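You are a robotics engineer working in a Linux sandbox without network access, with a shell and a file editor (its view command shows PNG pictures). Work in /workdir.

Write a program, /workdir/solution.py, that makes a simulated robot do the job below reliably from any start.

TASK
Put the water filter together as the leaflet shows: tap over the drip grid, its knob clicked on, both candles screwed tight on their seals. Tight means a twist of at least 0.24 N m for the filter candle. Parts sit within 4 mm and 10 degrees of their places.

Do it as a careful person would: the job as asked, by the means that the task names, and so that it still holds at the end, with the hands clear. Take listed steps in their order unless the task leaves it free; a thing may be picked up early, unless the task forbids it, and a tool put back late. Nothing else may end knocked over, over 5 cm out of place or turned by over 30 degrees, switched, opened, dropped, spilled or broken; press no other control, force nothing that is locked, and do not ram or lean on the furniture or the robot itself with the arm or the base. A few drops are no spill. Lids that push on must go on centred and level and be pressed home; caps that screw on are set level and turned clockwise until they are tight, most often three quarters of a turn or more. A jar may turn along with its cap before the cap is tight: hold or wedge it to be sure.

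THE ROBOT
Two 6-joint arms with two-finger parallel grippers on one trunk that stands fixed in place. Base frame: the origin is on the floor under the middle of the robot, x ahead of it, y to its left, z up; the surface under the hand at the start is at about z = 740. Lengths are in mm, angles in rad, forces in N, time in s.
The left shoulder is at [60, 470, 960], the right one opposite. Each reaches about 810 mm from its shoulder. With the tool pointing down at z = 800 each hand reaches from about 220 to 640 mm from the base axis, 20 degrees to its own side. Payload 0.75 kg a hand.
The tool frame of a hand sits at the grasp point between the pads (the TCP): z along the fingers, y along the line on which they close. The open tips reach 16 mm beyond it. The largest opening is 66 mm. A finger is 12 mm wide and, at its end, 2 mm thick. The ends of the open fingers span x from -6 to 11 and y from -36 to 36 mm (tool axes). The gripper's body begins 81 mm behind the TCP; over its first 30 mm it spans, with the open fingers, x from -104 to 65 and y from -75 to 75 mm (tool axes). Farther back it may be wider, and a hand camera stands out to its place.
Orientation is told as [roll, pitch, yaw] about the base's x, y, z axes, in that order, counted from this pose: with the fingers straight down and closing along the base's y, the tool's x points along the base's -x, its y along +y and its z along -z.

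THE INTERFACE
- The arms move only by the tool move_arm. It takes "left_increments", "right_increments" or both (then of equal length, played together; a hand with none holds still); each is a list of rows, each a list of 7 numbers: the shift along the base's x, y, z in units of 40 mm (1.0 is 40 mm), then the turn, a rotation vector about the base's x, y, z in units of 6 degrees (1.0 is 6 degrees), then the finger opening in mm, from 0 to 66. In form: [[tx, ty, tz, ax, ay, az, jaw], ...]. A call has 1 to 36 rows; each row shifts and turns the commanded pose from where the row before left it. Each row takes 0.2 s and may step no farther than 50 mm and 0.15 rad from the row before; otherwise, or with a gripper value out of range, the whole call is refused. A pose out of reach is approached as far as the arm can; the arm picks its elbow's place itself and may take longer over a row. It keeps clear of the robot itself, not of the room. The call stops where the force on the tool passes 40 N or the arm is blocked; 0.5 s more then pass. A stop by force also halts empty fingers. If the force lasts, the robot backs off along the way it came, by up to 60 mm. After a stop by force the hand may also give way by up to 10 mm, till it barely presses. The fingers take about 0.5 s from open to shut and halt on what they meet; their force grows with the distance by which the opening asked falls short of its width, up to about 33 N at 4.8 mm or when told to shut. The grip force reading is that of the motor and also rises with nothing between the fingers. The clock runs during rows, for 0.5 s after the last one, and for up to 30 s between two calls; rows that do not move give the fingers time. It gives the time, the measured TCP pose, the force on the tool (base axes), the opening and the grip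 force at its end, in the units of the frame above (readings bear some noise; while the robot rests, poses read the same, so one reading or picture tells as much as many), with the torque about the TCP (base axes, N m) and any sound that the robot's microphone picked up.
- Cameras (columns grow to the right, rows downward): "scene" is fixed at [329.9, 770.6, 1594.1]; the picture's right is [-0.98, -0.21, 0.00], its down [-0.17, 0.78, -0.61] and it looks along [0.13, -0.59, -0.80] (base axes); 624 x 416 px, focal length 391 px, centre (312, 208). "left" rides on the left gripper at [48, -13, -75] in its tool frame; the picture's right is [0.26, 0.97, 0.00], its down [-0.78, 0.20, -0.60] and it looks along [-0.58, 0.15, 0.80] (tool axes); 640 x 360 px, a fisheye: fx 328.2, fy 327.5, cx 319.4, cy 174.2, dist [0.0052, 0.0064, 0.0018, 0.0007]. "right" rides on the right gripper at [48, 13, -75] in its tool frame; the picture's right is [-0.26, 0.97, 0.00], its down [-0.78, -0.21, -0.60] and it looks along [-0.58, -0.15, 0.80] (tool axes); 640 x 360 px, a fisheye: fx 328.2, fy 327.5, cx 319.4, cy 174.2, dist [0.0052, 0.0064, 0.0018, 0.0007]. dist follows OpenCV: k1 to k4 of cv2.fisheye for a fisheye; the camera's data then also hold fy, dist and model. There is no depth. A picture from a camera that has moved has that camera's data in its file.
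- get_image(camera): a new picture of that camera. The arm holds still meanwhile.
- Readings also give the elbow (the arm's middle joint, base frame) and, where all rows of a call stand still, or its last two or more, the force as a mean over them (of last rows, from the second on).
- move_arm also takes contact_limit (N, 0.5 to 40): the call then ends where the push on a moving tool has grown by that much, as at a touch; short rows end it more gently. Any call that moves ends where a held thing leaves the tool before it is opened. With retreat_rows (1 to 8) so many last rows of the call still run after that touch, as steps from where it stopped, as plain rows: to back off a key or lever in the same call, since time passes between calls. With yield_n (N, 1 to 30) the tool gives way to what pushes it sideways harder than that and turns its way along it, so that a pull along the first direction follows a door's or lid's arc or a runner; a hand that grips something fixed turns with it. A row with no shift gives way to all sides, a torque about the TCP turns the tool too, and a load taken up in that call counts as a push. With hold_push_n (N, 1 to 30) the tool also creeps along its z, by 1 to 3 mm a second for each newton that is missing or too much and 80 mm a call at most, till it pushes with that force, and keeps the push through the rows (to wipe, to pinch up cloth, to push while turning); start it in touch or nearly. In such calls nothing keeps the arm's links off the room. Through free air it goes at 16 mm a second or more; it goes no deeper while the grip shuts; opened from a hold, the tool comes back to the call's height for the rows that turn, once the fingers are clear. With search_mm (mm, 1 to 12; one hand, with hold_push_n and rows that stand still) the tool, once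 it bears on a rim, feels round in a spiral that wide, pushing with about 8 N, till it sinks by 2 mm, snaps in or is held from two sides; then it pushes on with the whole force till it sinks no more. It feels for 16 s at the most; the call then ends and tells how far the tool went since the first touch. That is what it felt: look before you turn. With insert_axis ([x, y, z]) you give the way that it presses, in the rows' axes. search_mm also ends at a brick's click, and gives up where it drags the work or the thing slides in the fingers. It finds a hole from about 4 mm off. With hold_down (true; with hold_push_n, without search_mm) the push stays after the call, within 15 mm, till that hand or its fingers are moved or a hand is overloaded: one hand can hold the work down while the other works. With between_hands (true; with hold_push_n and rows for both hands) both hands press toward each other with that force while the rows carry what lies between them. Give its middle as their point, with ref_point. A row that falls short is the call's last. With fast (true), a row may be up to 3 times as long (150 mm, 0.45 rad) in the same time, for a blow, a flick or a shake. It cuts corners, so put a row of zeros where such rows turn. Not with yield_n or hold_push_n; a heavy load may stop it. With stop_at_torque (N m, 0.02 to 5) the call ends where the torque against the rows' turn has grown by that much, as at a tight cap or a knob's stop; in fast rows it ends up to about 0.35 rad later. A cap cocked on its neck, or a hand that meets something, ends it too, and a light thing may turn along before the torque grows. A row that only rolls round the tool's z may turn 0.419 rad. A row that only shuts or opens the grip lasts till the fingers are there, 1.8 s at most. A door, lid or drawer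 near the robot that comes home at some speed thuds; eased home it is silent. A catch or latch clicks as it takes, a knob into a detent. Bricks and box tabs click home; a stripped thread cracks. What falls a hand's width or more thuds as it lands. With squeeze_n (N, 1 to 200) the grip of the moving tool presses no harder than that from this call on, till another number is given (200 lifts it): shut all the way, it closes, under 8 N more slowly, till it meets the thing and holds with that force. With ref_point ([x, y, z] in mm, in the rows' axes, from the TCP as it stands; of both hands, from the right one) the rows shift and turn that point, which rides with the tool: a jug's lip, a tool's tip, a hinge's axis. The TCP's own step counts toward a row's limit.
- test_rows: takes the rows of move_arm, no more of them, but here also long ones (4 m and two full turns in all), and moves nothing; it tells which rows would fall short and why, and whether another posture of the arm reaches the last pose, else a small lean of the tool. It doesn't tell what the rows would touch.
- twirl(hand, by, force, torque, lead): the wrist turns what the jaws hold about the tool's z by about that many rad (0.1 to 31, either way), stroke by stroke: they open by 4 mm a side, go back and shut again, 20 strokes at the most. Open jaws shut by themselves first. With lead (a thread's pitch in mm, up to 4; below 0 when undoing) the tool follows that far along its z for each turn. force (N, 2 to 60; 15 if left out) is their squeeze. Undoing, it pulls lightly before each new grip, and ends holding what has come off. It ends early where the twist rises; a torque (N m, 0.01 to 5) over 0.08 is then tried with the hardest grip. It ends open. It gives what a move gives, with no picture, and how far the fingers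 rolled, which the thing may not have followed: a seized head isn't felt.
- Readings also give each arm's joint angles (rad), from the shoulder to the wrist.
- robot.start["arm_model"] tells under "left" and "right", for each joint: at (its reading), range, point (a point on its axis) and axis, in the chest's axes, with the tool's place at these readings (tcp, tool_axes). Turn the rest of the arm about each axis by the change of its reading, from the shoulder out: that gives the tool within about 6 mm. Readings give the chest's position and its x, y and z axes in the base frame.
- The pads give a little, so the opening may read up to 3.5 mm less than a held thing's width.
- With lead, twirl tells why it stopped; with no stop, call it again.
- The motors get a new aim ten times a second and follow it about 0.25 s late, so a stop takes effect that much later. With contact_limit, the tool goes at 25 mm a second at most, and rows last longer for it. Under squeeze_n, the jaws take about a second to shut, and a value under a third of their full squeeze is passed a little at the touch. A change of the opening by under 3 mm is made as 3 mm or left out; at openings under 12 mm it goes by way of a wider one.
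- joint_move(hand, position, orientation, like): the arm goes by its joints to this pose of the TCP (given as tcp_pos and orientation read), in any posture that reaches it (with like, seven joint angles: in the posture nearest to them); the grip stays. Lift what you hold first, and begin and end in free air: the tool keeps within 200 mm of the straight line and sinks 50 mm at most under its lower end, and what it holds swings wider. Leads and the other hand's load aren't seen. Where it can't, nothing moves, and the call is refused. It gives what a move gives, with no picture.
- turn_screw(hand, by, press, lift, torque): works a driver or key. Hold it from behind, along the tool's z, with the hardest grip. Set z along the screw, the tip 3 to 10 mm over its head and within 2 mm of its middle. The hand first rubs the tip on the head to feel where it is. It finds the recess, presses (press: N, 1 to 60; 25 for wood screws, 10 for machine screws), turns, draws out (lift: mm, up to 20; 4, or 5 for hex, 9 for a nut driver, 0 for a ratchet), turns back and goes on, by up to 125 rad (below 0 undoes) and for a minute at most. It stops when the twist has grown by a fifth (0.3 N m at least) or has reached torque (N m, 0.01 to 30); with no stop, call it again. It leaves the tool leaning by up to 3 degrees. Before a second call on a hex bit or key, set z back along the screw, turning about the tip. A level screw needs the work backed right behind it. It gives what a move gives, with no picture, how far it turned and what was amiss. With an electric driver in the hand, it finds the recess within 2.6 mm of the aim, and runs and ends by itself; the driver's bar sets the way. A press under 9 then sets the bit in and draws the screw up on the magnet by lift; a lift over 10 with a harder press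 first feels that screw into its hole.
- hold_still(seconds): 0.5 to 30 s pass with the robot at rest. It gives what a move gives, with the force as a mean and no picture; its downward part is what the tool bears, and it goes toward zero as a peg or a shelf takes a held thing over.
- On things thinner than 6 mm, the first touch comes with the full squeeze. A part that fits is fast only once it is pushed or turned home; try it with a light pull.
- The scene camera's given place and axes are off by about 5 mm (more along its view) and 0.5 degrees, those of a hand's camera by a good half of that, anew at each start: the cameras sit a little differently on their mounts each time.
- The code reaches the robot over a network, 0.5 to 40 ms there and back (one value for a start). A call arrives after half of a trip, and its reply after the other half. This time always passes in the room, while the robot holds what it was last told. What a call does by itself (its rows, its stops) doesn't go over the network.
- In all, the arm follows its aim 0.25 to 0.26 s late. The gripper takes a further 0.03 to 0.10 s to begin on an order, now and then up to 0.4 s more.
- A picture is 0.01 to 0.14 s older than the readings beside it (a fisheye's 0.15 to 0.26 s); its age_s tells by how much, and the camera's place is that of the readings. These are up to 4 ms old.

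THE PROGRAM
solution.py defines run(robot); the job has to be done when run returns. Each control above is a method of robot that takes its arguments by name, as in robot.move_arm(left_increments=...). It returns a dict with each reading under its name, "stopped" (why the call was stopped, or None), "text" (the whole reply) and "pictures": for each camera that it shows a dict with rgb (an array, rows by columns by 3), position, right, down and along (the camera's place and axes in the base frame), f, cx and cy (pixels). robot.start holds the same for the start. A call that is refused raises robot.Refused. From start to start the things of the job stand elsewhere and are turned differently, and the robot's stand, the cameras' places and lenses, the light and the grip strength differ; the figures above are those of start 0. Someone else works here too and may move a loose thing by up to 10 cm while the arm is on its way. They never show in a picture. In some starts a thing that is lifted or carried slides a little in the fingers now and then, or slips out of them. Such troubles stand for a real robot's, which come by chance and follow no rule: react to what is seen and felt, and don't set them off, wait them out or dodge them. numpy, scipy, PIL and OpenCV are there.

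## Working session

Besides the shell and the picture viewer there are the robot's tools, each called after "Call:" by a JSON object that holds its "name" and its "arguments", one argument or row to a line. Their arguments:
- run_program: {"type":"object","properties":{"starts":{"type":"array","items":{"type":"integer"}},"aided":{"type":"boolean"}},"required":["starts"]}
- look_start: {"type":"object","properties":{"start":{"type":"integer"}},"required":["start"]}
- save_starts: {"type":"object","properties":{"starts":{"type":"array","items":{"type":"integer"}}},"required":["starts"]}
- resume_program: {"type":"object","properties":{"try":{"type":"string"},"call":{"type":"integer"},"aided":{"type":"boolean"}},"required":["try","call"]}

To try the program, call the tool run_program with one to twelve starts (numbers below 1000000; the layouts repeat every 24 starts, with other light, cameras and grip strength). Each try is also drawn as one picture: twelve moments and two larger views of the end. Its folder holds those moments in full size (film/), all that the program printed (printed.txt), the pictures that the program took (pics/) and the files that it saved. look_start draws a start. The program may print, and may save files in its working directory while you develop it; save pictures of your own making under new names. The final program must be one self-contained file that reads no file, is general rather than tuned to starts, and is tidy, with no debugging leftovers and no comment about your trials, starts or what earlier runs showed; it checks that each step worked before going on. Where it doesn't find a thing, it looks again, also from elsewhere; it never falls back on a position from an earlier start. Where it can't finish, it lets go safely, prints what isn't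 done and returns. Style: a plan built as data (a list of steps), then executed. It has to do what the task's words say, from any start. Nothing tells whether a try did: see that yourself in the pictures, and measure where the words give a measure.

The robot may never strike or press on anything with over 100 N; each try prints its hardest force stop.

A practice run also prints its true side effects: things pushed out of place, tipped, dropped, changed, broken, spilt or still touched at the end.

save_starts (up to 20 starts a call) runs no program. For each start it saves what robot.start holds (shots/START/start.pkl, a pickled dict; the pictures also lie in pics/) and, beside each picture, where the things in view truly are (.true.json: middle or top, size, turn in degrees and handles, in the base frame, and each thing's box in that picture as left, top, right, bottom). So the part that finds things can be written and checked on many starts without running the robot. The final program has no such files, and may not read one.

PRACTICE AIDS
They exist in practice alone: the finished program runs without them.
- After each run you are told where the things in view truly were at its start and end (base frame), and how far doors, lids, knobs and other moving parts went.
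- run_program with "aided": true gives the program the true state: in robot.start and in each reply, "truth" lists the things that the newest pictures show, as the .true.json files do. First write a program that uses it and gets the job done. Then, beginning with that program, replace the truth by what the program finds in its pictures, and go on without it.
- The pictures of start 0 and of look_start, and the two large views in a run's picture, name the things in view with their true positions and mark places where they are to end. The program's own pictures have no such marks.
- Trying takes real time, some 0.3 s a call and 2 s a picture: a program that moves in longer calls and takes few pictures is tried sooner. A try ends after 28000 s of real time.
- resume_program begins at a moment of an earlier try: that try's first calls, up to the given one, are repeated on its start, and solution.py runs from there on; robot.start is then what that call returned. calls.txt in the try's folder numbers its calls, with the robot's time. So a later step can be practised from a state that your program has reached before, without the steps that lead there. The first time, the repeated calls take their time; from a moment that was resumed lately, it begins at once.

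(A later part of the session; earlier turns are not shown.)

```bash
cd /workdir; cat src/j_job.py; cat src/g_plan.py
```

```text
# ---------------------------------------------------------------- the job

PITCH, STROKE = 3.0, 5.6
SCREWING_GRIP, SCREWING_PRESS = 68.0, 10.0
RISING, TIGHT = 0.2, 0.43
MOST_ASKEW = 0.15


class Job(Handler):
    """The steps of the plan. Each can be begun again after a trouble."""

    # ---- preparing the table

    def shift_first(self, parts):
        """Shifts one of these parts to a better place; tells whether there was one."""
        part, move = self.room.next_move(parts)
        if part:
            self.use(move.grasp.hand)
            self.carry(part, move)
        return bool(part)

    def make_room(self):
        for _ in range(24):
            if not self.shift_first(self.room.misplaced()):
                break
        if any(self.room.in_lane(part) for part in self.room.loose()):
            raise Trouble("the way of the stand is not clear")

    def draw_stand(self):
        for _ in range(6):
            self.make_room()
            if np.linalg.norm(self.room.work_spot().p - self.world.pose("stand").p) < 12:
                self.study("stand", other_than(BUILDER))
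                self.room.drawn = True
                return
            grasp, spot = self.room.next_pull()
            self.use(grasp.hand)
            self.drag(grasp, spot)
        raise Trouble("the stand does not come to the work spot")

    # ---- fitting a part

    def fetch(self, part):
        """Takes a part up in a way that serves for its seat; tells the way that it is to face there."""
        for _ in range(4):
            move = self.room.way_to_seat(part, self.world.pose(part))
            if move.cost < HANDY + 2 or not self.shift_first([part]) and move.grasp:
                self.use(move.grasp.hand)
                self.pick(part, move.grasp)
                return move.target.R
        raise Trouble(f"the {part} cannot be brought within reach")

    def insert(self, part):
        """Fetches a part and lowers it into its seat; tells the hand that still holds it."""
        facing = self.fetch(part)
        hand, seat = self.world.holder[part], SEATS[part]
        for _ in range(3):
            self.offer(part, facing)
            self.lower(part, facing)
            if self.misfit(part)[1] < seat.drop + 5:
                return hand
            self.back_off(hand, 15)
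        raise Trouble(f"the {part} does not go in")

    def leave(self, part):
        """Lets a part go in its seat, and draws the hand back."""
        world, hand, seat = self.world, self.world.holder[part], SEATS[part]
        self.let_go(hand)
        pose = world.pose(part)
        place = Pose([*pose.p[:2], self.seat_of(part)[2] + seat.rest], about_z(pose.yaw))
        world.put(part, place, spread(1.5, 2.5, 0.02, 0.04), on=seat.on)
        if kind_of(part) == "seal":
            self.tuck(part, hand)
        self.back_off(hand, 80 if kind_of(part) in ("seal", "cage") else 45)
        return hand

    def askew(self, part):
        """By how much a part is turned from the nearest way that it may face."""
        turned = self.world.pose(part).yaw - self.world.pose("stand").yaw
        return min((wrap(turned - yaw) for yaw in SEATS[part].yaws or [turned]), key=abs)

    def fault(self, part):
        """How badly a part sits; below 1 it is well in its seat."""
        cocked, (beside, above) = self.world.pose(part).tilt * RADIUS[kind_of(part)], self.misfit(part)
        return max(beside / 4.5, (above - SEATS[part].rest) / 3.5, cocked / 1.6, abs(self.askew(part)) / 0.2)

    def accept(self, part):
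        """Notes a part as fitted, level in its seat."""
        world, seat, pose = self.world, SEATS[part], self.world.pose(part)
        yaw = pose.yaw
        if seat.yaws:
            yaw += np.pi * (abs(wrap(yaw - world.pose("stand").yaw - seat.yaws[0])) > np.pi / 2)
        place = Pose([*pose.p[:2], self.seat_of(part)[2] + seat.rest], about_z(yaw))
        world.put(part, place, spread(0.6, 0 if seat.rest else 0.3, 0.001, 0.01), on=seat.on)
        self.room.fitted.append(part)

    def fit(self, part):
        for bearable in (1.0, 1.2, 1.5, 2.0):
            if self.fault(part) > 1:
                self.insert(part)
                self.study(part, self.leave(part))
            if self.fault(part) < bearable:
                return self.accept(part)
        raise Trouble(f"the {part} does not sit well")

    def square_up(self, part, bearable):
        """Measures anew which way a fitted vessel faces, and turns it true if it is askew by more than is bearable."""
        for limit in (bearable, bearable, bearable, MOST_ASKEW):
            self.world.loosen_together(self.room.stack_on("stand"), spread(0.7, 0, 0, 0.05))
            self.study("tap tank", BUILDER)
            if abs(self.askew(part)) <= limit:
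                return
            self.twist(part, BUILDER, -self.askew(part))
        raise Trouble(f"the {part} does not face the right way")

    def click_on(self, part):
        """Sets the knob on its stem and presses it until it clicks, while the other hand holds the tank down."""
        hand, tank = self.insert(part), SEATS[part].on
        arm, helper = self.arms[hand], other_than(hand)
        self.take_rim(tank, helper, self.world.pose(tank).yaw + np.pi)
        self.push_down(helper, 9)
        arm.heard = ""
        for force in (17, 23, 30):
            if not arm.heard:
                self.push_down(hand, force)
        if not arm.heard:
            raise Trouble(f"the {part} does not click")
        self.unsettle()
        self.leave(part)
        self.accept(part)
        self.let_go(helper)
        self.back_off(helper)
        self.unsettle()
        self.look(hand)
        self.look(helper)

    # ---- screwing a candle down

    def wound_back(self, part, height=0.0):
        """The upright pose of the builder's tool round a candle, turned as far back as a stroke needs."""
        tool = Pose(self.world.pose(part).p, tool_axes(0.0)).up(SCREWING_GRIP + height)
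        return tool @ Pose(R=about_z(SIDES[BUILDER] * joints_for(BUILDER, tool)[5] - STROKE / 2))

    def stroke(self, part):
        """Turns a gripped candle, in ever smaller steps as it nears its seal; tells the twist, if it came tight."""
        arm, turned, twists = self.arms[BUILDER], 0.0, [0.0]
        while turned < STROKE - 0.01:
            to_go = self.misfit(part)[1] * 2 * np.pi / PITCH
            step = max(0.08, 0.4 * (to_go - 1.2)) if to_go < 12 else STROKE
            step = min(STROKE - turned, 0.04 if twists[-1] > RISING else step)
            stopped = arm.roll(step)
            turned += step
            self.world.value[part] = self.world.value[part].up(-step * PITCH / (2 * np.pi))
            if stopped or not self.grips(BUILDER, part):
                raise Trouble(f"the {part} cannot be turned")
            twists.append(arm.torque[2])
            if twists[-1] > TIGHT or min(twists[-3:]) > TIGHT - 0.1:
                return twists[-1]
        return None

    def see_dragged(self, part):
        """Looks how far the vessels have been dragged round by a candle."""
        world = self.world
        self.unsettle()
        world.loosen_together([part] + [p for p in self.room.stack_on("stand") if p != part], spread(0, 0, 0, 0.05))
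        world.loosen_together(self.room.stack_on(SEATS[part].on), spread(0, 0, 0, 0.04))
        world.fit(world.take(BUILDER))

    def tighten(self, part):
        world, hand, arm = self.world, BUILDER, self.arms[BUILDER]
        self.use(hand)
        arm.jaw = 60.0
        self.travel(hand, self.wound_back(part, 30))
        world.fit(world.take(hand))
        self.settle(hand, self.wound_back(part, 24), 1.2, tries=2)
        self.slide(hand, self.wound_back(part), step=6)
        for _ in range(6):
            self.settle(hand, self.wound_back(part), 1.3, tries=2)
            arm.grip(0, squeeze_n=200)
            self.push_down(hand, SCREWING_PRESS)
            twist = self.stroke(part)
            arm.relax(56)
            if twist:
                break
            arm.roll(-STROKE)
            self.see_dragged(part)
        self.back_off(hand, 50)
        world.loosen(part, spread(0, 1.5, 0, 0))
        self.see_dragged(part)
        if not twist or self.misfit(part)[1] > 3.5:
            raise Trouble(f"the {part} does not come tight on its seal")
        print(f"The {part} is tight, at a twist of {twist:.2f} N m.")

    # ---- troubles

    def empty_hands(self):
        """Sets down what the hands hold, or notes that it is lost, and draws them back."""
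        for arm in self.arms.values():
            arm.relax(arm.jaw)
        for hand in SIDES:
            part = self.world.held_by(hand)
            if part and not self.grips(hand, part):
                self.world.put_down(part, self.world.pose(part), 10)
                self.doubted.add(part)
            if not self.world.held_by(hand) and not self.rests(hand):
                self.let_go(hand)
                self.back_off(hand, 70)
        for hand in SIDES:
            if part := self.world.held_by(hand):
                self.use(hand)
                self.bear(hand, PINCHES[kind_of(part)].weight)
                self.set_down(part, self.room.spare_place(part), wary=False)

    def take_stock(self):
        """Looks over the table, seeks the loose parts that are not where they were, and stands fallen ones up."""
        self.look("scene")
        movable = self.room.loose() + ["stand"] * ("tap tank" not in self.room.fitted)
        lost = [part for part in movable if part in self.doubted or part not in self.world.parts]
        if "stand" in lost:
            self.world.forget(self.room.fitted)
        missing = self.seek(lost)
        if "stand" in lost and "stand" not in missing:
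            self.reckon_grid()
        for part in self.room.loose():
            if part not in missing:
                self.right(part)
        complain_of(missing)

    def withdraw(self):
        for hand in SIDES:
            self.rest(hand)

    def carry_out(self, step):
        """Does a step, and begins it again after a trouble; tells the trouble that made it give up, if any."""
        trouble, self.missed = None, set()
        for _ in range(TRIES):
            try:
                if trouble:
                    self.empty_hands()
                    self.withdraw()
                if self.room.table:
                    self.take_stock()
                if trouble and self.room.drawn:
                    self.study(self.room.vessels()[-1], BUILDER)
                return step.action(self, *step.arguments)
            except (Trouble, self.robot.Refused) as error:
                trouble = error
                print(f"Trouble in '{step.text}': {error}")
        return trouble

    def stand_down(self):
        for action in (self.empty_hands, self.withdraw):
            try:
                action()
            except (Trouble, self.robot.Refused) as error:
                print(f"Trouble in standing down: {error}")


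Step = namedtuple("Step", "text action arguments", defaults=((),))
TRIES = 8
PLAN = [
    Step("find the parts", Job.survey),
    Step("lay the drip grid in the tray", Job.fit, ["grid"]),
    Step("draw the stand within reach of both hands", Job.draw_stand),
    Step("set the tap tank on the stand, its tap over the grid", Job.fit, ["tap tank"]),
    Step("see that the tap is over the grid", Job.square_up, ["tap tank", 0.08]),
    Step("click the knob on the tap", Job.click_on, ["knob"]),
    Step("turn the tap true over the grid", Job.square_up, ["tap tank", 0.045]),
    Step("set the stone cage in the tap tank", Job.fit, ["cage"]),
    Step("set the middle dish on the tap tank", Job.fit, ["dish"]),
    Step("hang the cartridge in the dish", Job.fit, ["cartridge"]),
    Step("set the candle tank on the dish", Job.fit, ["candle tank"]),
    Step("put a seal on the first stud", Job.fit, ["seal 1"]),
    Step("put a seal on the second stud", Job.fit, ["seal 2"]),
    Step("set a candle on the first stud", Job.fit, ["candle 1"]),
    Step("screw the first candle tight", Job.tighten, ["candle 1"]),
    Step("set a candle on the second stud", Job.fit, ["candle 2"]),
    Step("screw the second candle tight", Job.tighten, ["candle 2"]),
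    Step("turn the candle tank true", Job.square_up, ["candle tank", 0.075]),
    Step("put the lid on", Job.fit, ["lid"]),
    Step("take the hands away", Job.withdraw),
]


def run(robot):
    job = Job(robot)
    for k, step in enumerate(PLAN):
        if job.carry_out(step):
            job.stand_down()
            print("Not done: " + "; ".join(later.text for later in PLAN[k:]) + ".")
            return
    print("The water filter is put together.")


# ---------------------------------------------------------------- grasps and free ways

class Trouble(Exception):
    """Something did not go as it should."""


# radius: 0 round the part's axis, else astride its rim. height: of the pinch over the foot. inset: of the pinch from
# the fingertips. width: of what is pinched. lean: the most that the fingers may lean. weight: of the part (N).
Pinch = namedtuple("Pinch", "radius height inset width lean weight squeeze", defaults=(200,))
PINCHES = {
    "stand": Pinch(92.7, 66.0, 4.0, 4, 0.80, 0.0),
    "grid": Pinch(0, 14.0, 4.5, 60, 0.55, 0.3),
    "tap tank": Pinch(86.7, 106.0, 11.0, 3, 0.66, 3.0),
    "knob": Pinch(0, 10.0, 6.5, 26, 0.55, 0.1),
    "cage": Pinch(0, 54.0, 11.0, 14, 0.66, 0.8),
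    "dish": Pinch(86.2, 23.5, 8.0, 7, 0.66, 1.2),
    "cartridge": Pinch(0, 47.0, 6.0, 54, 0.66, 0.5),
    "candle tank": Pinch(86.7, 84.0, 11.0, 3, 0.66, 2.8),
    "seal": Pinch(0, 5.5, 3.5, 34, 0.40, 0.05, 4),
    "candle": Pinch(0, 56.0, 6.0, 50, 0.55, 1.6),
    "lid": Pinch(0, 34.0, 10.0, 28, 0.66, 1.2),
}
HULLS = {kind: hull_points(kind) for kind in SHAPES}
PALM = np.array([(x, y, -81) for x in np.linspace(-45, 65, 7) for y in np.linspace(-75, 75, 9)]
                + [(x, y, z) for x in (-115, -95, -75, -55) for y in (-35, -12, 12, 35) for z in (-78, -120)]
                + [(x, y, -130) for x in (-45, 10, 65) for y in (-75, -25, 25, 75)]
                + [(x, y, -70) for x in (40, 60) for y in (-22, 0, 22)], float)
FINGER = np.vstack([np.linspace(FINGER_HULLS[0][i], FINGER_HULLS[0][j], 7) for i, j in ((1, 3), (2, 5))]
                   + [FINGER_HULLS[2][1::4], [(26, 18, -50), (0, 16, -38), (-28, 7, -57), (18, 33, -70), (-6, 21, -70)]])
FOREARM = 42.0
EASY_REACH, FULL_REACH = 568.0, 592.0
ABOVE_LOOSE_PARTS = TABLE + 140

Grasp = namedtuple("Grasp", "hand bearing side lean")
Move = namedtuple("Move", "cost grasp target")
NO_MOVE = Move(np.inf, None, None)
LEANS = (0, 0.13, -0.13, 0.26, -0.26, 0.39, 0.52, 0.65, 0.78)
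RIGHTING_SLANTS, TURNING_SLANTS = (0.8, 0.6), (0, 0.3, -0.3, -0.55)


def hand_points(opening):
    return np.vstack([*on_fingers(FINGER, opening), PALM])


def forearm_points(links):
    return np.vstack([np.linspace(links.elbow, links.wrist, 9), links.tool.out([0, 0, -160])])


def gap_for(kind):
    """The opening with which the fingers go to a part."""
    return min(66.0, PINCHES[kind].width + 18.0)


def loose_for(kind):
    """The opening with which they let it go."""
    return min(66.0, PINCHES[kind].width + 8.0)


def tool_on(kind, pose, grasp):
    """The tool's pose for a grasp of a part that stands at pose; bearing counts in the room."""
    pinch = PINCHES[kind]
    R = tool_axes(grasp.bearing + grasp.side * np.pi / 2, grasp.lean)
    if leans(pose):
        R = turn(np.cross(UP, pose.R[:, 2])) @ R
    point = pose.out(pinch.radius * level(grasp.bearing - pose.yaw) + pinch.height * UP)
    return Pose(point - R @ [2.5, 0, 16 - pinch.inset], R)


def effort(hand, tool):
    """How awkward a tool pose is for an arm; infinite where it cannot be had."""
    q = joints_for(hand, tool)
    if not within_range(q):
        return np.inf
    return (max(0, 0.95 - q[2]) * 3.5) ** 2 + (max(0, 0.7 - q[4]) * 4) ** 2 + (q[3] / 1.5) ** 2 + (q[5] / 2.4) ** 2


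def stances(hand, kind, pose, lean, offset, lift):
    """Effort, grasp and tool pose for each way to hold a part at this pose, and so much higher, with this lean."""
    found = []
    for side, k in product((-1, 1) if PINCHES[kind].radius else (1,), range(24)):
        grasp = Grasp(hand, k * np.pi / 12 + offset, side, lean)
        tool = tool_on(kind, pose, grasp)
        cost = effort(hand, tool.up(lift))
        if cost < np.inf and (cost := max(cost, effort(hand, tool))) < np.inf:
            found.append((cost, grasp, tool))
    return found


def drawn_in(hand, tool, reach=FULL_REACH):
    """The tool pose, brought towards the shoulder until the wrist is within this reach."""
    w = wrist_from_shoulder(hand, tool)
    excess = np.hypot(w[0], w[1]) - np.sqrt(max(reach ** 2 - w[2] ** 2, 200 ** 2))
    return tool.moved(-max(excess, 0) * level(bearing(w)))


def line(a, b, step=12.0):
    d = a.to(b)
    n = int(max(np.linalg.norm(d[:3]), 200 * np.linalg.norm(d[3:])) / step) + 2
    return [a.moved(t * d[:3], t * d[3:]) for t in np.linspace(0, 1, n)]


def climb(hand, tool, height, swing, reach):
    """Poses that lead up to a height, within reach; once well up, they swing round the shoulder by so much."""
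    shoulder, poses = Pose(shoulder_of(hand)), [tool]
    rise, reach = max(0.0, height - tool.p[2]), np.clip(np.linalg.norm(wrist_from_shoulder(hand, tool)), reach, FULL_REACH)
    for h in np.linspace(0, rise, int(rise / 12) + 2)[1:]:
        swung = shoulder @ Pose(R=about_z(swing * ramp(h, 30, 130))) @ shoulder.inv()
        poses.append(drawn_in(hand, swung @ tool.up(h), reach))
    return poses


def paced(hand, path, step):
    """Joint angles along a path, spaced for a gentle start and a gentle end."""
    tools = [chain(hand, q).tool for q in path]
    strides = [a.to(b) for a, b in zip(tools, tools[1:])]
    way = np.r_[0, np.cumsum([max(np.linalg.norm(d[:3]), 180 * np.linalg.norm(d[3:]), 1e-6) for d in strides])]
    stops = [0.0]
    while stops[-1] < way[-1]:
        stops.append(stops[-1] + min(step, 5 + stops[-1], 2.5 + 0.4 * (way[-1] - stops[-1])))
    return list(np.array([np.interp(stops[1:], way, column) for column in np.array(path).T]).T)


class Space:
    """Distances between a hand, with what it holds, and everything else."""

    def __init__(self, world):
        self.world = world

    def arm_points(self, hand, q, opening):
        c = self.world.links(hand, q)
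        return np.vstack([c.tool.out(hand_points(opening))[::3], forearm_points(c)])

    def clearance(self, hand, tools, opening, load=None, skip=(), places=None):
        """The least gap at these tool poses. load is a kind and its pose in the tool; places replaces the parts'."""
        local = hand_points(opening)
        gap = min(40.0, min(tool.out(local[2 * len(FINGER):])[:, 2].min() for tool in tools) - TABLE)
        if load:
            local = np.vstack([local, load[1].out(HULLS[load[0]])])
        bodies = [(np.vstack([tool.out(local) for tool in tools]), 0),
                  (np.vstack([forearm_points(chain(hand, joints_for(hand, tool))) for tool in tools]), FOREARM)]
        if places is None:
            places = {p: self.world.pose(p) for p in self.world.parts if self.world.holder[p] != hand}
        for part, pose in places.items():
            for points, girth in bodies if part not in skip else ():
                kind, q, within = kind_of(part), pose.into(points), gap + girth
                near = (q[:, 2] < HEIGHT[kind] + within) & (np.hypot(q[:, 0], q[:, 1]) < EXTENT[kind] + within)
                if near.any():
                    gap = min(gap, distance_to(kind, q[near]).min() - girth)
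        return gap

    def gap_to_other_arm(self, hand, qs):
        other = self.world.arms[other_than(hand)]
        theirs = cKDTree(self.arm_points(other.hand, other.q, other.width))
        return min(theirs.query(self.arm_points(hand, q, 40))[0].min() for q in qs) - 45

    def route(self, hand, goal):
        """Legs of joint angles that lead to the goal: straight there, or up, across and down.

        A load is kept low; an empty hand passes above all loose parts where it can.
        """
        world, arm = self.world, self.world.arms[hand]
        part, start = world.held_by(hand), world.pose(hand)
        load, opening = part and (kind_of(part), world.value[part]), max(arm.width, arm.jaw)
        if not within_range(world.readings_for(hand, goal) * 0.995 + [0, 0, 0.03, 0, 0, 0]):
            raise Trouble("a pose is out of reach")
        wanted = min(16, self.clearance(hand, [start], opening, load) - 1, self.clearance(hand, [goal], opening, load) - 1)
        (low, high), routes = sorted([start.p[2], goal.p[2]]), []
        heights = [low - 1, high] + [low + h for h in (25, 50, 85, 120, 160, 200, 250, 300, 350, 400) if low + h < 1200]
        if not part and np.linalg.norm(start.p[:2] - goal.p[:2]) > 60:
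            heights.sort(key=lambda h: max(h, low) < ABOVE_LOOSE_PARTS)
        manners = [(0, EASY_REACH)] + [(swing, FULL_REACH) for swing in (0, 0.2, -0.2, 0.4, -0.4)]
        for (swing, reach), height in product(manners, heights):
            up, down = (climb(hand, end, height, swing * (end.p[2] < low + 60), reach) for end in (start, goal))
            a, b = up[-1], down[-1]
            qa, qb = world.readings_for(hand, a), world.readings_for(hand, b)
            legs = [[world.readings_for(hand, t) for t in up],
                    list(np.linspace(qa, qb, int(np.abs(qb - qa).max() / 0.04 + np.linalg.norm(a.p - b.p) / 30) + 2)),
                    [world.readings_for(hand, t) for t in down[::-1]]]
            across = [world.links(hand, q).tool for q in legs[1]]
            ends = self.clearance(hand, up + down, opening, load) - wanted
            far = np.linalg.norm(a.p[:2] - b.p[:2]) > 60
            middle = self.clearance(hand, across, opening, load) - (16 if far else wanted)
            floor = min(t.out(load[1].out(HULLS[load[0]]) if load else [[0, 0, 16]])[:, 2].min() for t in across) - TABLE
            margin = min(ends, middle, floor - (15 if far else 8), self.gap_to_other_arm(hand, sum(legs, [])[::2]))
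            routes.append((margin, [leg for leg in legs if np.abs(leg[-1] - leg[0]).max() > 0.002]))
            if margin >= 0:
                break
        margin, legs = max(routes, key=lambda r: r[0])
        if margin < -12:
            raise Trouble("there is no free way")
        return legs

    def outlook(self, hand, point, distance, heading=None):
        """A tool pose in free air from which the hand's camera shows this point above the fingers."""
        mount, options = self.world.value[hand, "mount"], []
        sight = mount.out(distance * unit(np.array([0, -0.22, 1])))
        for k, lean in product(range(24), (-0.4, -0.2, 0, 0.2, 0.4, 0.6)):
            R = tool_axes(k * np.pi / 12, lean)
            tool = Pose(point - R @ sight, R)
            away = 0 if heading is None else wrap(k * np.pi / 12 - heading) ** 2
            options.append((effort(hand, tool) + 3 * lean ** 2 + away, tool))
        for cost, tool in sorted(options, key=lambda o: o[0]):
            if cost < np.inf and self.clearance(hand, [tool], 66) > 25:
                return tool
        return None

    def cramp(self, hand, part, tool, opening, places):
        """A cost for how near the open hand comes to other things on its way down to this pose."""
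        last, way = (self.clearance(hand, [tool.up(h) for h in heights], opening, skip=[part], places=places)
                     for heights in ((0,), (10, 25, 45)))
        return np.inf if min(last, way) < 1.5 else (max(0, 14 - min(last + 6, way)) / 7) ** 2

    def best_move(self, part, source, target, turns=None, places=None, lift=35, most_lean=0.7):
        """The cheapest way to take a part at source and set it at target.

        turns lists the turns about the upright that the part may be given; None allows any.
        """
        kind, options = kind_of(part), []
        for hand, lean in product(SIDES, [a for a in LEANS if abs(a) <= min(most_lean, PINCHES[kind].lean)]):
            takes = stances(hand, kind, source, lean, 0, 35)
            for angle in turns or [0] if takes else ():
                for (c1, g1, t1), (c2, g2, t2) in product(takes, stances(hand, kind, target, lean, angle, lift)):
                    twist = abs(wrap(g2.bearing - g1.bearing - angle))
                    if g1.side == g2.side and (turns is None or twist < 0.01):
                        blind = bool(PINCHES[kind].radius) and g1.side != SIDES[hand]
                        options.append((c1 + c2 + 4 * lean ** 2 + 0.1 * twist + blind, g1, t1, g2, t2))
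        best, cramps = NO_MOVE, {}
        for cost, g1, t1, g2, t2 in sorted(options, key=lambda o: o[0]):
            if cost >= best.cost:
                break
            for end, g, t, opening in ((0, g1, t1, gap_for(kind)), (1, g2, t2, loose_for(kind))):
                if cost < best.cost:
                    if (end, g) not in cramps:
                        cramps[end, g] = self.cramp(g.hand, part, t, opening, places)
                    cost += cramps[end, g]
            if cost < best.cost:
                best = Move(cost, g1, Pose(target.p, about_z(source.yaw + g2.bearing - g1.bearing)))
        return best

    def grasp_of_toppled(self, part, pose, slants):
        """The cheapest way to take a toppled part by its head, the fingers slanting so far towards its foot."""
        kind, options = kind_of(part), [NO_MOVE]
        for hand, slant, way in product(SIDES, slants, (1, -1)):
            grasp = Grasp(hand, bearing(-pose.R[:, 2]) - way * np.pi / 2, 1, way * slant)
            tool = tool_on(kind, pose, grasp)
            cost = max(effort(hand, tool), effort(hand, tool.up(35))) + abs(slant - slants[0])
            if cost < HANDY:
                options.append(Move(cost + self.cramp(hand, None, tool, gap_for(kind), None), grasp, pose))
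        return min(options, key=lambda move: move.cost).grasp


def other_than(hand):
    return "left" if hand == "right" else "right"
```

```bash
cd /workdir; cat src/f_find.py; cat src/h_moves.py
```

```text
# ---------------------------------------------------------------- finding the parts and the table

# A level ring of a part, at a height and a place in its frame, that shows a colour ("not ..." for any other).
Mark = namedtuple("Mark", "colour z inner outer at", defaults=((0, 0),))
MARKS = {
    "stand": [Mark("blue", 68, 60, 90), Mark("blue", 60, 0, 50), Mark("not blue", 68, 102, 112),
              Mark("blue", 12, 0, 29, (TAP, 0)), Mark("not blue", 10, 0, 8, (TAP + 52, 0)),
              Mark("not blue", 10, 0, 8, (TAP + 20, 50)), Mark("not blue", 10, 0, 8, (TAP + 20, -50))],
    "grid": [Mark("pale", 17, 18, 28), Mark("not pale", 12, 40, 48)],
    "tap tank": [Mark("ice", 8, 0, 80), Mark("ice", 110, 0, 80), Mark("ice", 60, 60, 82), Mark("not ice", 60, 125, 135)],
    "knob": [Mark("red", 13, 0, 10), Mark("not red", 9, 22, 28)],
    "cage": [Mark("pale", 32, 8, 27), Mark("pale", 60, 0, 5), Mark("not pale", 32, 38, 46)],
    "dish": [Mark("blue", 22, 45, 86), Mark("not blue", 8, 0, 13), Mark("not blue", 25, 100, 110)],
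    "cartridge": [Mark("dark", 48, 0, 24), Mark("not dark", 35, 42, 50)],
    "candle tank": [Mark("stud", 27, 0, 5, (STUD, 0)), Mark("not blue", 27, 15, 24, (STUD, 0)),
                    Mark("stud", 27, 0, 5, (-STUD, 0)), Mark("not blue", 27, 15, 24, (-STUD, 0)), Mark("not ice", 40, 0, 70)],
    "seal": [Mark("red", 7, 10, 16), Mark("not red", 5, 23, 29)],
    "candle": [Mark("pale", 62, 0, 20), Mark("not pale", 62, 34, 42)],
    "lid": [Mark("blue", 14, 60, 87), Mark("blue", 10, 0, 11), Mark("not blue", 13, 97, 107)],
}
CELL = 3.0
SEARCH_X, SEARCH_Y = np.meshgrid(np.arange(130, 880, CELL), np.arange(-700, 1000, CELL), indexing="ij")

Find = namedtuple("Find", "score kind pose aside")
Ground = namedtuple("Ground", "floor cells")
Table = namedtuple("Table", "front right left")


def ramp(x, a, b):
    return np.clip((x - a) / (b - a), 0, 1)


class Chart:
    """A picture's colours, measured against the wood of the table and laid out on level planes."""

    def __init__(self, view):
        self.view = view
        log = np.log(view.rgb + 6)
        tones = np.dstack([log[..., 0] - log[..., 1], log[..., 2] - log[..., 1], log[..., 1]])
        middle = (abs(SEARCH_X - 540) < 220) & (abs(SEARCH_Y - 150) < 550)
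        uv, free = self.plane(0)
        wood = view.sample(tones, uv)[middle & free]
        wood = wood[(wood[:, 0] > 0.03) & (wood[:, 0] < 0.4) & (wood[:, 1] < -0.2)]
        red, blue, light = np.moveaxis(tones - (np.median(wood, 0) if len(wood) > 200 else [0.13, -0.3, 4.9]), 2, 0)
        tinted = ramp(blue, 0.09, 0.16) * ramp(blue, 0.55, 0.42) * ramp(red, 0.05, 0)
        colours = {
            "blue": ramp(blue, 0.38, 0.52) * ramp(red, -0.15, -0.28), "stud": ramp(blue, 0.2, 0.45) * ramp(red, -0.1, -0.24),
            "red": ramp(red, 0.1, 0.26), "pale": tinted * ramp(light, -0.35, -0.08),
            "ice": tinted * ramp(red, -0.1, -0.16) * ramp(light, -0.8, -0.55),
            "dark": ramp(light, -0.6, -0.9) * ramp(blue, 0.55, 0.42),
            "wood": ramp(abs(blue), 0.15, 0.09) * ramp(abs(red), 0.1, 0.06) * ramp(light, -0.7, -0.45)}
        self.colours = {name: (255 * share).astype(np.uint8) for name, share in colours.items()}

    def plane(self, z):
        """The pixels of a level plane's cells, and which of them can be seen."""
        uv = self.view.pixels(np.dstack([SEARCH_X, SEARCH_Y, np.full_like(SEARCH_X, TABLE + z)]))
        return uv, self.view.sample(self.view.free, uv, 0) > 0

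    def shows(self, mark, floor):
        """For each cell, how much of this mark is seen round it."""
        uv, free = self.plane(floor + mark.z)
        colour = self.view.sample(self.colours[mark.colour.split()[-1]], uv) / 255
        colour = np.where(free, 1 - colour, 0.8) if mark.colour.startswith("not") else np.where(free, colour, 0.3)
        n = int(mark.outer / CELL)
        r = CELL * np.hypot(*np.mgrid[-n:n + 1, -n:n + 1])
        ring = ((r >= mark.inner) & (r <= mark.outer)).astype(np.float32)
        return cv2.filter2D(colour.astype(np.float32), -1, ring / ring.sum())

    def guesses(self, kind, lie, ground, count):
        """The likeliest places for a kind of part that rests this way, by its colours alone."""
        (floor, allowed), colour = ground, MARKS[kind][0].colour
        marks = [mark._replace(z=mark.z + lie.height - lie.bulk) for mark in MARKS[kind]]
        if lie.tilt > 1:
            marks = [Mark(colour, lie.height, 0, 19), Mark("not " + colour, lie.height, 48, 56)]
        layers = [(np.array(mark.at) / CELL, np.log(np.maximum(self.shows(mark, floor), 0.01))) for mark in marks]
        yaws = np.arange(72) * np.pi / 36 if any(at.any() for at, _ in layers) else [0.0]
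        best, best_yaw = np.full(allowed.shape, -np.inf), np.zeros(allowed.shape)
        for yaw in yaws:
            total = sum(np.roll(layer, np.round(-about_z(yaw)[:2, :2] @ at).astype(int), (0, 1)) for at, layer in layers)
            best_yaw, best = np.where(total > best, yaw, best_yaw), np.maximum(best, total)
        best = np.where(allowed, np.exp(best / np.sqrt(len(layers) + 2)), 0)
        for _ in range(count):
            i = np.unravel_index(best.argmax(), best.shape)
            if best[i] < 0.42:
                return
            yield best[i], Pose([SEARCH_X[i], SEARCH_Y[i], TABLE + floor], about_z(best_yaw[i]))
            best[np.hypot(SEARCH_X - SEARCH_X[i], SEARCH_Y - SEARCH_Y[i]) < 12 + RADIUS[kind] / 3] = 0

    def table_votes(self):
        """Which cells of the table's plane are seen as wood (1), as something else (-1) or not at all (0)."""
        uv, free = self.plane(0)
        return np.where(self.view.sample(self.colours["wood"], uv) > 127, 1, -1) * free


def table_from(votes):
    """The front, right and left edges of the table, from the votes of several pictures."""
    wood, seen = np.any(np.array(votes) > 0, axis=0), np.any(np.array(votes) != 0, axis=0)

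    def edge(axis, band, places, start, step):
        count, share = (np.compress(band, a, axis).sum(axis) for a in (seen, wood))
        i = np.abs(places - start).argmin()
        while 0 < i < len(places) - 1 and count[i] > 12 and share[i] > 0.45 * count[i]:
            i += step
        return float(places[i - step])

    xs, ys = SEARCH_X[:, 0], SEARCH_Y[0]
    return Table(edge(1, abs(ys - 150) < 500, xs, 340, -1),
                 edge(0, abs(xs - 560) < 240, ys, -330, -1), edge(0, abs(xs - 560) < 240, ys, 600, 1))


def discs(part, pose):
    """Middles and radii of the discs that a part covers on the table."""
    return [(pose.out([*s.at, 0])[:2], max(c[0] for c in s.profile)) for s in SHAPES[kind_of(part)]]


def gaps_to(points, others):
    """The distance from each point on the table to the nearest of these discs."""
    return np.min([np.linalg.norm(points - middle, axis=-1) - radius for middle, radius in others] +
                  [np.full(points.shape[:-1], 999.0)], axis=0)


def try_out(view, kind, pose, bodies):
    """How well the edges of a part are seen near a guessed pose, and the pose at which they fit."""
    shares = (1, 0.7, 0.01, 1 / 70) if leans(pose) else (1, 1 / 6, 0.001, 1 / 70)
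    for doubt in (6.0, 1.5):
        cov = doubt ** 2 * spread(*shares)
        term = edge_term(view, bodies + [(SHAPES[kind], pose)], len(bodies), np.eye(6), cov)
        if term is None:
            return UNSEEN, pose
        shift = best_shift(term, cov)
        pose, seen = pose.moved(shift[:3], shift[3:]), edge_equations(term, shift, 0.8)[2]
    return seen, pose


def tipped(view, kind, lie, upright, bodies):
    """A part is tipped from an upright pose to all sides, until it rests this way; tells what fits the picture best."""
    ways = np.linspace(0, 2 * np.pi, 18 if lie.tilt > 1 else 8, endpoint=False)
    poses = [resting(lie, upright.p, turn(0.1 * level(way)) @ upright.R, upright.p[2] - TABLE) for way in ways]
    trials = [try_out(view, kind, pose, bodies) for pose in poses]
    return max(trials, key=lambda trial: trial[0].samples * trial[0].match / (trial[0].samples + 6))[1]


def weigh(charts, kind, pose, bodies):
    """How well all the pictures show a part near this pose."""
    trials = [try_out(chart.view, kind, pose, bodies) for chart in charts]
    samples, matches, asides = np.array([seen for seen, _ in trials]).T
    return Find(samples @ matches / (samples.sum() + 6), kind, trials[np.argmax(samples * matches)][1], asides.sum())


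def finds_of(charts, kind, lie, ground, bodies, count):
    """Places where a part of this kind may rest this way, each judged by its colours and its edges."""
    hints = [(look, guess, chart.view) for chart in charts for look, guess in chart.guesses(kind, lie, ground, count)]
    guesses, finds = [], []
    for look, guess, view in sorted(hints, key=lambda hint: -hint[0]):
        if len(guesses) < count + 2 and all(np.linalg.norm(g.to(guess) * [1, 1, 1, 0, 0, 60]) > 14 for g in guesses):
            guesses.append(guess)
            find = weigh(charts, kind, tipped(view, kind, lie, guess, bodies) if lie.tilt else guess, bodies)
            finds.append(find._replace(score=np.sqrt(look) * find.score * (0.9 if leans(find.pose) else 1)))
    return finds


def faced(charts, find, bodies):
    """Turns a part about its axis to where the pictures show most of its tray, tap or studs."""
    poses = [find.pose @ Pose(R=about_z(k * np.pi / 14)) for k in range(28)]
    sweep = [[try_out(chart.view, find.kind, pose, bodies) for chart in charts] for pose in poses]
    trials = max(sweep, key=lambda trials: sum(seen.aside for seen, _ in trials))
    return weigh(charts, find.kind, max(trials, key=lambda trial: trial[0].aside)[1], bodies)


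def search(charts, wanted, known, ground, fallen):
    """Finds as many parts of each kind as are wanted, on this ground and beside the known; some may have fallen."""
    known, chosen = list(known), []
    for group in ([k for k in wanted if RADIUS[k] > 50], [k for k in wanted if RADIUS[k] <= 50]):
        bodies = [(SHAPES[kind], pose) for kind, pose in known]
        taken = [disc for kind, pose in known if pose.p[2] > TABLE + ground.floor - 2 for disc in discs(kind, pose)]
        room = gaps_to(np.dstack([SEARCH_X, SEARCH_Y]), taken)
        finds, spots = [], []
        for kind in sorted(set(group)):
            found, count = [], group.count(kind)
            for lie in [UPRIGHT] + lies_after_fall(kind) * (kind in fallen):
                free = Ground(ground.floor, ground.cells & (room > RADIUS[kind] - lie.overlap))
                found += finds_of(charts, kind, lie, free, bodies, count if lie.tilt else 3 + 2 * count)
            finds += [faced(charts, max(found, key=lambda f: f.score), bodies)] if found and kind in FACING_KINDS else found
        middle = lambda f: f.pose.out(HEIGHT[f.kind] / 2 * UP)[:2]
        finds = [f for f in finds if f.score > 0.42 and (leans(f.pose) or gaps_to(middle(f), taken) > 0)]
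        for find in sorted(finds, key=lambda f: -f.score):
            near = lambda f: np.linalg.norm(middle(f) - middle(find)) < RADIUS[f.kind] + RADIUS[find.kind] - 12
            spot = next((spot for spot in spots if near(next(iter(spot.values())))), None)
            spots.append({find.kind: find}) if spot is None else spot.setdefault(find.kind, find)
        scores = np.array([[spot[kind].score if kind in spot else 0 for spot in spots] for kind in group])
        pairs = zip(*linear_sum_assignment(scores.reshape(len(group), len(spots)), maximize=True))
        chosen += [spots[j][group[i]] for i, j in pairs if group[i] in spots[j]]
        known += [(find.kind, find.pose) for find in chosen]
    return chosen


# ---------------------------------------------------------------- moving the hands

STRETCHED_ELBOW = 1.05
RESTS = {"left": Pose([206, 697, 1010], tool_axes(1.0)), "right": Pose([330, -470, 1010], tool_axes(0.0))}


class Mover:
    """Moves the tools to true poses."""

    def __init__(self, robot):
        self.robot = robot
        self.arms = {hand: Arm(robot, hand) for hand in SIDES}
        for hand, arm in self.arms.items():
            arm.partner = self.arms[other_than(hand)]
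        self.world = World(robot, self.arms)
        self.space = Space(self.world)

    def follow(self, hand, path, wrench=None, learn=0.0):
        """Runs through a path, and pushes with the wrench at its end, if need be up to the force limit.

        The friction of a stretched elbow alone can read as that limit; the arm then goes on.
        """
        arm = self.arms[hand]
        for _ in range(3):
            stopped = arm.follow(path, wrench, learn)
            if not stopped or "force" in stopped and wrench is not None:
                return
            path = path[np.abs(np.array(path) - arm.q).max(1).argmin():]
            if "force" not in stopped or min(q[2] for q in path[:5]) > STRETCHED_ELBOW:
                break
            arm.reset(arm.q)
        raise Trouble(f"the {hand} hand was {stopped}")

    def travel(self, hand, goal):
        step = 28 if self.world.held_by(hand) else 42
        path = [q for leg in self.space.route(hand, goal) for q in paced(hand, leg, step)]
        if path:
            self.follow(hand, path, learn=0.7)

    def slide(self, hand, goal, step=15.0, learn=0.7, wrench=None):
        path = [self.world.readings_for(hand, tool) for tool in line(self.world.pose(hand), goal)]
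        self.follow(hand, paced(hand, [self.arms[hand].q] + path[1:], step), wrench, learn)

    def settle(self, hand, goal, tolerance=0.7, point=(0, 0, 10), tries=4):
        """Corrects the tool's pose until a point of it (tool frame) is that near its place."""
        for _ in range(tries):
            tool = self.world.pose(hand)
            miss = goal.out(point) - tool.out(point)
            if np.linalg.norm(miss * [1, 1, 0.5]) < tolerance and np.linalg.norm(tool.to(goal)[3:]) < 0.012:
                return
            self.slide(hand, goal)

    def rests(self, hand):
        return np.linalg.norm(self.world.pose(hand).p - RESTS[hand].p) < 40

    def rest(self, hand):
        away = not self.rests(hand)
        if away:
            self.travel(hand, RESTS[hand])
        if away or not self.arms[hand].aim_known:
            self.arms[hand].reset(self.world.readings_for(hand, RESTS[hand]))

    def use(self, hand):
        """Gets the other hand out of this one's way."""
        self.rest(other_than(hand))

    def bear(self, hand, weight):
        part = self.world.held_by(hand)
        lever = self.world.pose(part).p - self.world.pose(hand).p if part else np.zeros(3)
        self.arms[hand].load = weight * np.r_[UP, np.cross(lever, UP)]


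# ---------------------------------------------------------------- keeping the parts in sight

PARTS = ["stand", *SEATS]
LANDMARKS = ["stand", "dish", "lid"]
SURE_MATCH = 0.45
OUTLOOKS = {"left": [(340, 250), (590, 400), (330, 560)], "right": [(340, -20), (570, -170), (330, -360)]}
TABLE_TOP = Ground(0.0, (SEARCH_X > 225) & (SEARCH_X < 800) & (SEARCH_Y > -600) & (SEARCH_Y < 900))


def well_seen(part, seen):
    return seen.samples > 12 and seen.match > SURE_MATCH and (seen.aside > 14 or part not in FACING_KINDS)


def complain_of(missing):
    if missing:
        raise Trouble(f"the {' and the '.join(missing)} cannot be found")


class Scout(Mover):
    """Finds the parts, and finds them again when they are not where they were."""

    def __init__(self, robot):
        super().__init__(robot)
        self.room = Room(self.world, self.space)
        self.doubted, self.missed = set(), set()
        self.first_sight = self.chart("scene", View(robot.start["pictures"]["scene"], "scene"))

    def look(self, camera, view=None):
        """Corrects the belief by a new picture, and notes the parts that it fails to show."""
        seen = self.world.fit(view or self.world.take(camera))
        for part, sighting in seen.items():
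            if sighting.samples > 20 and sighting.match < 0.2:
                self.doubted.add(part)
            elif sighting.samples > 10 and sighting.match > SURE_MATCH:
                self.doubted.discard(part)
        return seen

    def chart(self, camera, view=None):
        view = view or self.world.take(camera)
        self.look(camera, view)
        return Chart(view)

    def go_and_see(self, hand, point, distance=400.0, heading=None):
        """Turns a hand's camera on a point; tells whether that could be done."""
        tool = self.space.outlook(hand, np.array([*point, TABLE][:3], float), distance, heading)
        if tool is not None:
            self.use(hand)
            self.arms[hand].jaw = 66.0
            self.travel(hand, tool)
        return tool is not None

    def seat_of(self, part):
        return self.world.pose(SEATS[part].on).out(SEATS[part].at)

    def inspect(self, part, hand, view=None):
        """Looks at a part, and if it is not seen in its seat, also higher up and cocked."""
        view = view or self.world.take(hand)
        seen = self.look(hand, view).get(part, UNSEEN)
        if seen.samples > 12 and seen.match < SURE_MATCH and part in self.room.loose():
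            entry = SEATS[part].entry
            self.world.loosen(part, spread(3, entry / 3, min(0.15, 0.4 * entry / RADIUS[kind_of(part)]), 0.03))
            seen = self.look(hand, view).get(part, UNSEEN)
        return seen

    def study(self, part, hand):
        """Looks at a part of the filter from one place after another, until it is clear how it sits and faces."""
        kind, other = kind_of(part), other_than(hand)
        best = self.inspect(part, hand) if RADIUS[kind] < 50 else UNSEEN
        for eye, distance, heading in ((hand, 260, None), (hand, 320, np.pi), (other, 300, np.pi), (other, 330, None)):
            pose = self.world.pose(part)
            middle = pose.out([EXTENT[kind] - RADIUS[kind], 0, 0.7 * HEIGHT[kind]])
            if not well_seen(part, best) and self.go_and_see(eye, middle, distance, heading and pose.yaw + heading):
                self.world.loosen_together(self.room.stack_on(part), spread(0, 0, 0, 0.04))
                best = max(best, self.inspect(part, eye), key=lambda seen: (well_seen(part, seen), seen.match))
        built_over = part in self.room.vessels()[:-1]
        if not built_over and best.match < (0.42 if part in self.room.loose() else 0.25):
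            self.doubted.add(part)
            raise Trouble(f"the {part} is not to be seen in its place")

    def adopt(self, charts, parts, ground=TABLE_TOP, least_aside=24):
        """Searches the pictures for these parts and notes those that are found; tells which are not."""
        world, missing, lifted = self.world, list(parts), self.room.came_from
        known = [(kind_of(p), world.pose(p)) for p in world.parts if p not in parts]
        fallen = [*lifted, *ON_ITS_SIDE] if lifted else []
        for find in search(charts, [kind_of(p) for p in parts], known, ground, fallen):
            if find.kind in FACING_KINDS and find.aside < least_aside:
                continue
            part = next(p for p in missing if kind_of(p) == find.kind)
            missing.remove(part)
            self.doubted.discard(part)
            if leans(find.pose) and part in fallen:
                world.put(part, find.pose, spread(4, 3, 0.03, 0.06))
            elif part not in world.parts or np.linalg.norm(world.pose(part).to(find.pose) * [1, 1, 0, 0, 0, 100]) > 8:
                world.put_down(part, find.pose, 4, ground.floor)
        world.forget(missing)
        return missing

    def survey(self):
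        """Looks over the table with all three cameras, measures how they sit, and finds every part."""
        for hand, arm in self.arms.items():
            arm.reset(joints_for(hand, RESTS[hand]))
        overview, charts = self.chart("scene"), []
        self.adopt([self.first_sight, overview], LANDMARKS, least_aside=0)
        self.world.loosen_together(self.world.parts, spread(12, 0, 0, 0.01))
        self.look("scene", overview.view)
        for hand, points in OUTLOOKS.items():
            measured = False
            for point in points:
                if self.go_and_see(hand, point):
                    view = self.world.take(hand)
                    measured = measured or self.world.measure_mount(hand, view)
                    charts.append(self.chart(hand, view))
        charts.append(self.chart("scene"))
        self.room.table = table_from([chart.table_votes() for chart in charts])
        complain_of(self.seek(self.adopt(charts, PARTS), charts))

    def found_in_seat(self, part, hand, view):
        """Tries whether a picture shows a lost part in or on its seat."""
        world, seat = self.world, SEATS[part]
        if seat.on in self.room.vessels():
            place = Pose(self.seat_of(part), about_z(world.value[part].yaw)).up(seat.rest)
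            world.put(part, place, spread(2.5, 2.5, 0.02, 0.06), on=seat.on)
            seen = self.inspect(part, hand, view)
            if seen.samples > 20 and seen.match > SURE_MATCH:
                self.study(part, hand)
                self.doubted.discard(part)
                return True
            world.forget([part])
        return False

    def rummage(self, part):
        """Looks whether a lost part has fallen into its seat, the topmost vessel or the tray; tells whether it has."""
        vessel, charts = self.room.vessels()[-1], []
        floor = self.world.pose(vessel).out([0, 0, FLOORS[vessel]])
        tray = self.seat_of("grid") + HEIGHT["grid"] * UP
        grounds = [Ground(middle[2] - TABLE, np.hypot(SEARCH_X - middle[0], SEARCH_Y - middle[1]) < radius)
                   for middle, radius in ((floor, 94 - RADIUS[kind_of(part)]), (tray, 50 - RADIUS[kind_of(part)]))]
        point = (floor + tray) / 2 if part in ("grid", "knob") else floor
        for hand, heading in ((BUILDER, None), (other_than(BUILDER), None), (BUILDER, 0.0)):
            if self.go_and_see(hand, point + 30 * UP, 290, heading):
                charts.append(self.chart(hand))
                if (self.found_in_seat(part, hand, charts[-1].view)
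                        or any(ground.cells.any() and not self.adopt(charts, [part], ground) for ground in grounds)):
                    return True
        return False

    def seek(self, parts, charts=()):
        """Looks for lost parts near where they were, all over the table, and in the filter; tells which stay lost."""
        world, charts = self.world, list(charts)
        last = {p: world.pose(p).p[:2] for p in parts if p in world.parts}
        world.forget(parts)
        filter_discs = self.room.covered(["stand"] if "stand" in world.parts else [])
        over_filter = [p for p, point in last.items() if gaps_to(point, filter_discs) < 15]
        parts = [p for p in parts if not (p in over_filter and self.rummage(p))]
        nearer = lambda point: min(SIDES, key=lambda h: np.linalg.norm(shoulder_of(h)[:2] - point))
        stops = [(nearer(last[p]), last[p] - [40, 0], None) for p in parts if p in last]
        stops += [(hand, point, heading) for heading in (None, 1.2, -1.2) for hand in SIDES for point in OUTLOOKS[hand]]
        for hand, point, heading in stops:
            if parts and self.go_and_see(hand, point, 360, heading):
                charts = charts[-5:] + [self.chart(hand), self.chart("scene")]
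                parts = self.adopt(charts, parts)
        return [p for p in parts if not (filter_discs and p in world.value and self.rummage(p))]
```

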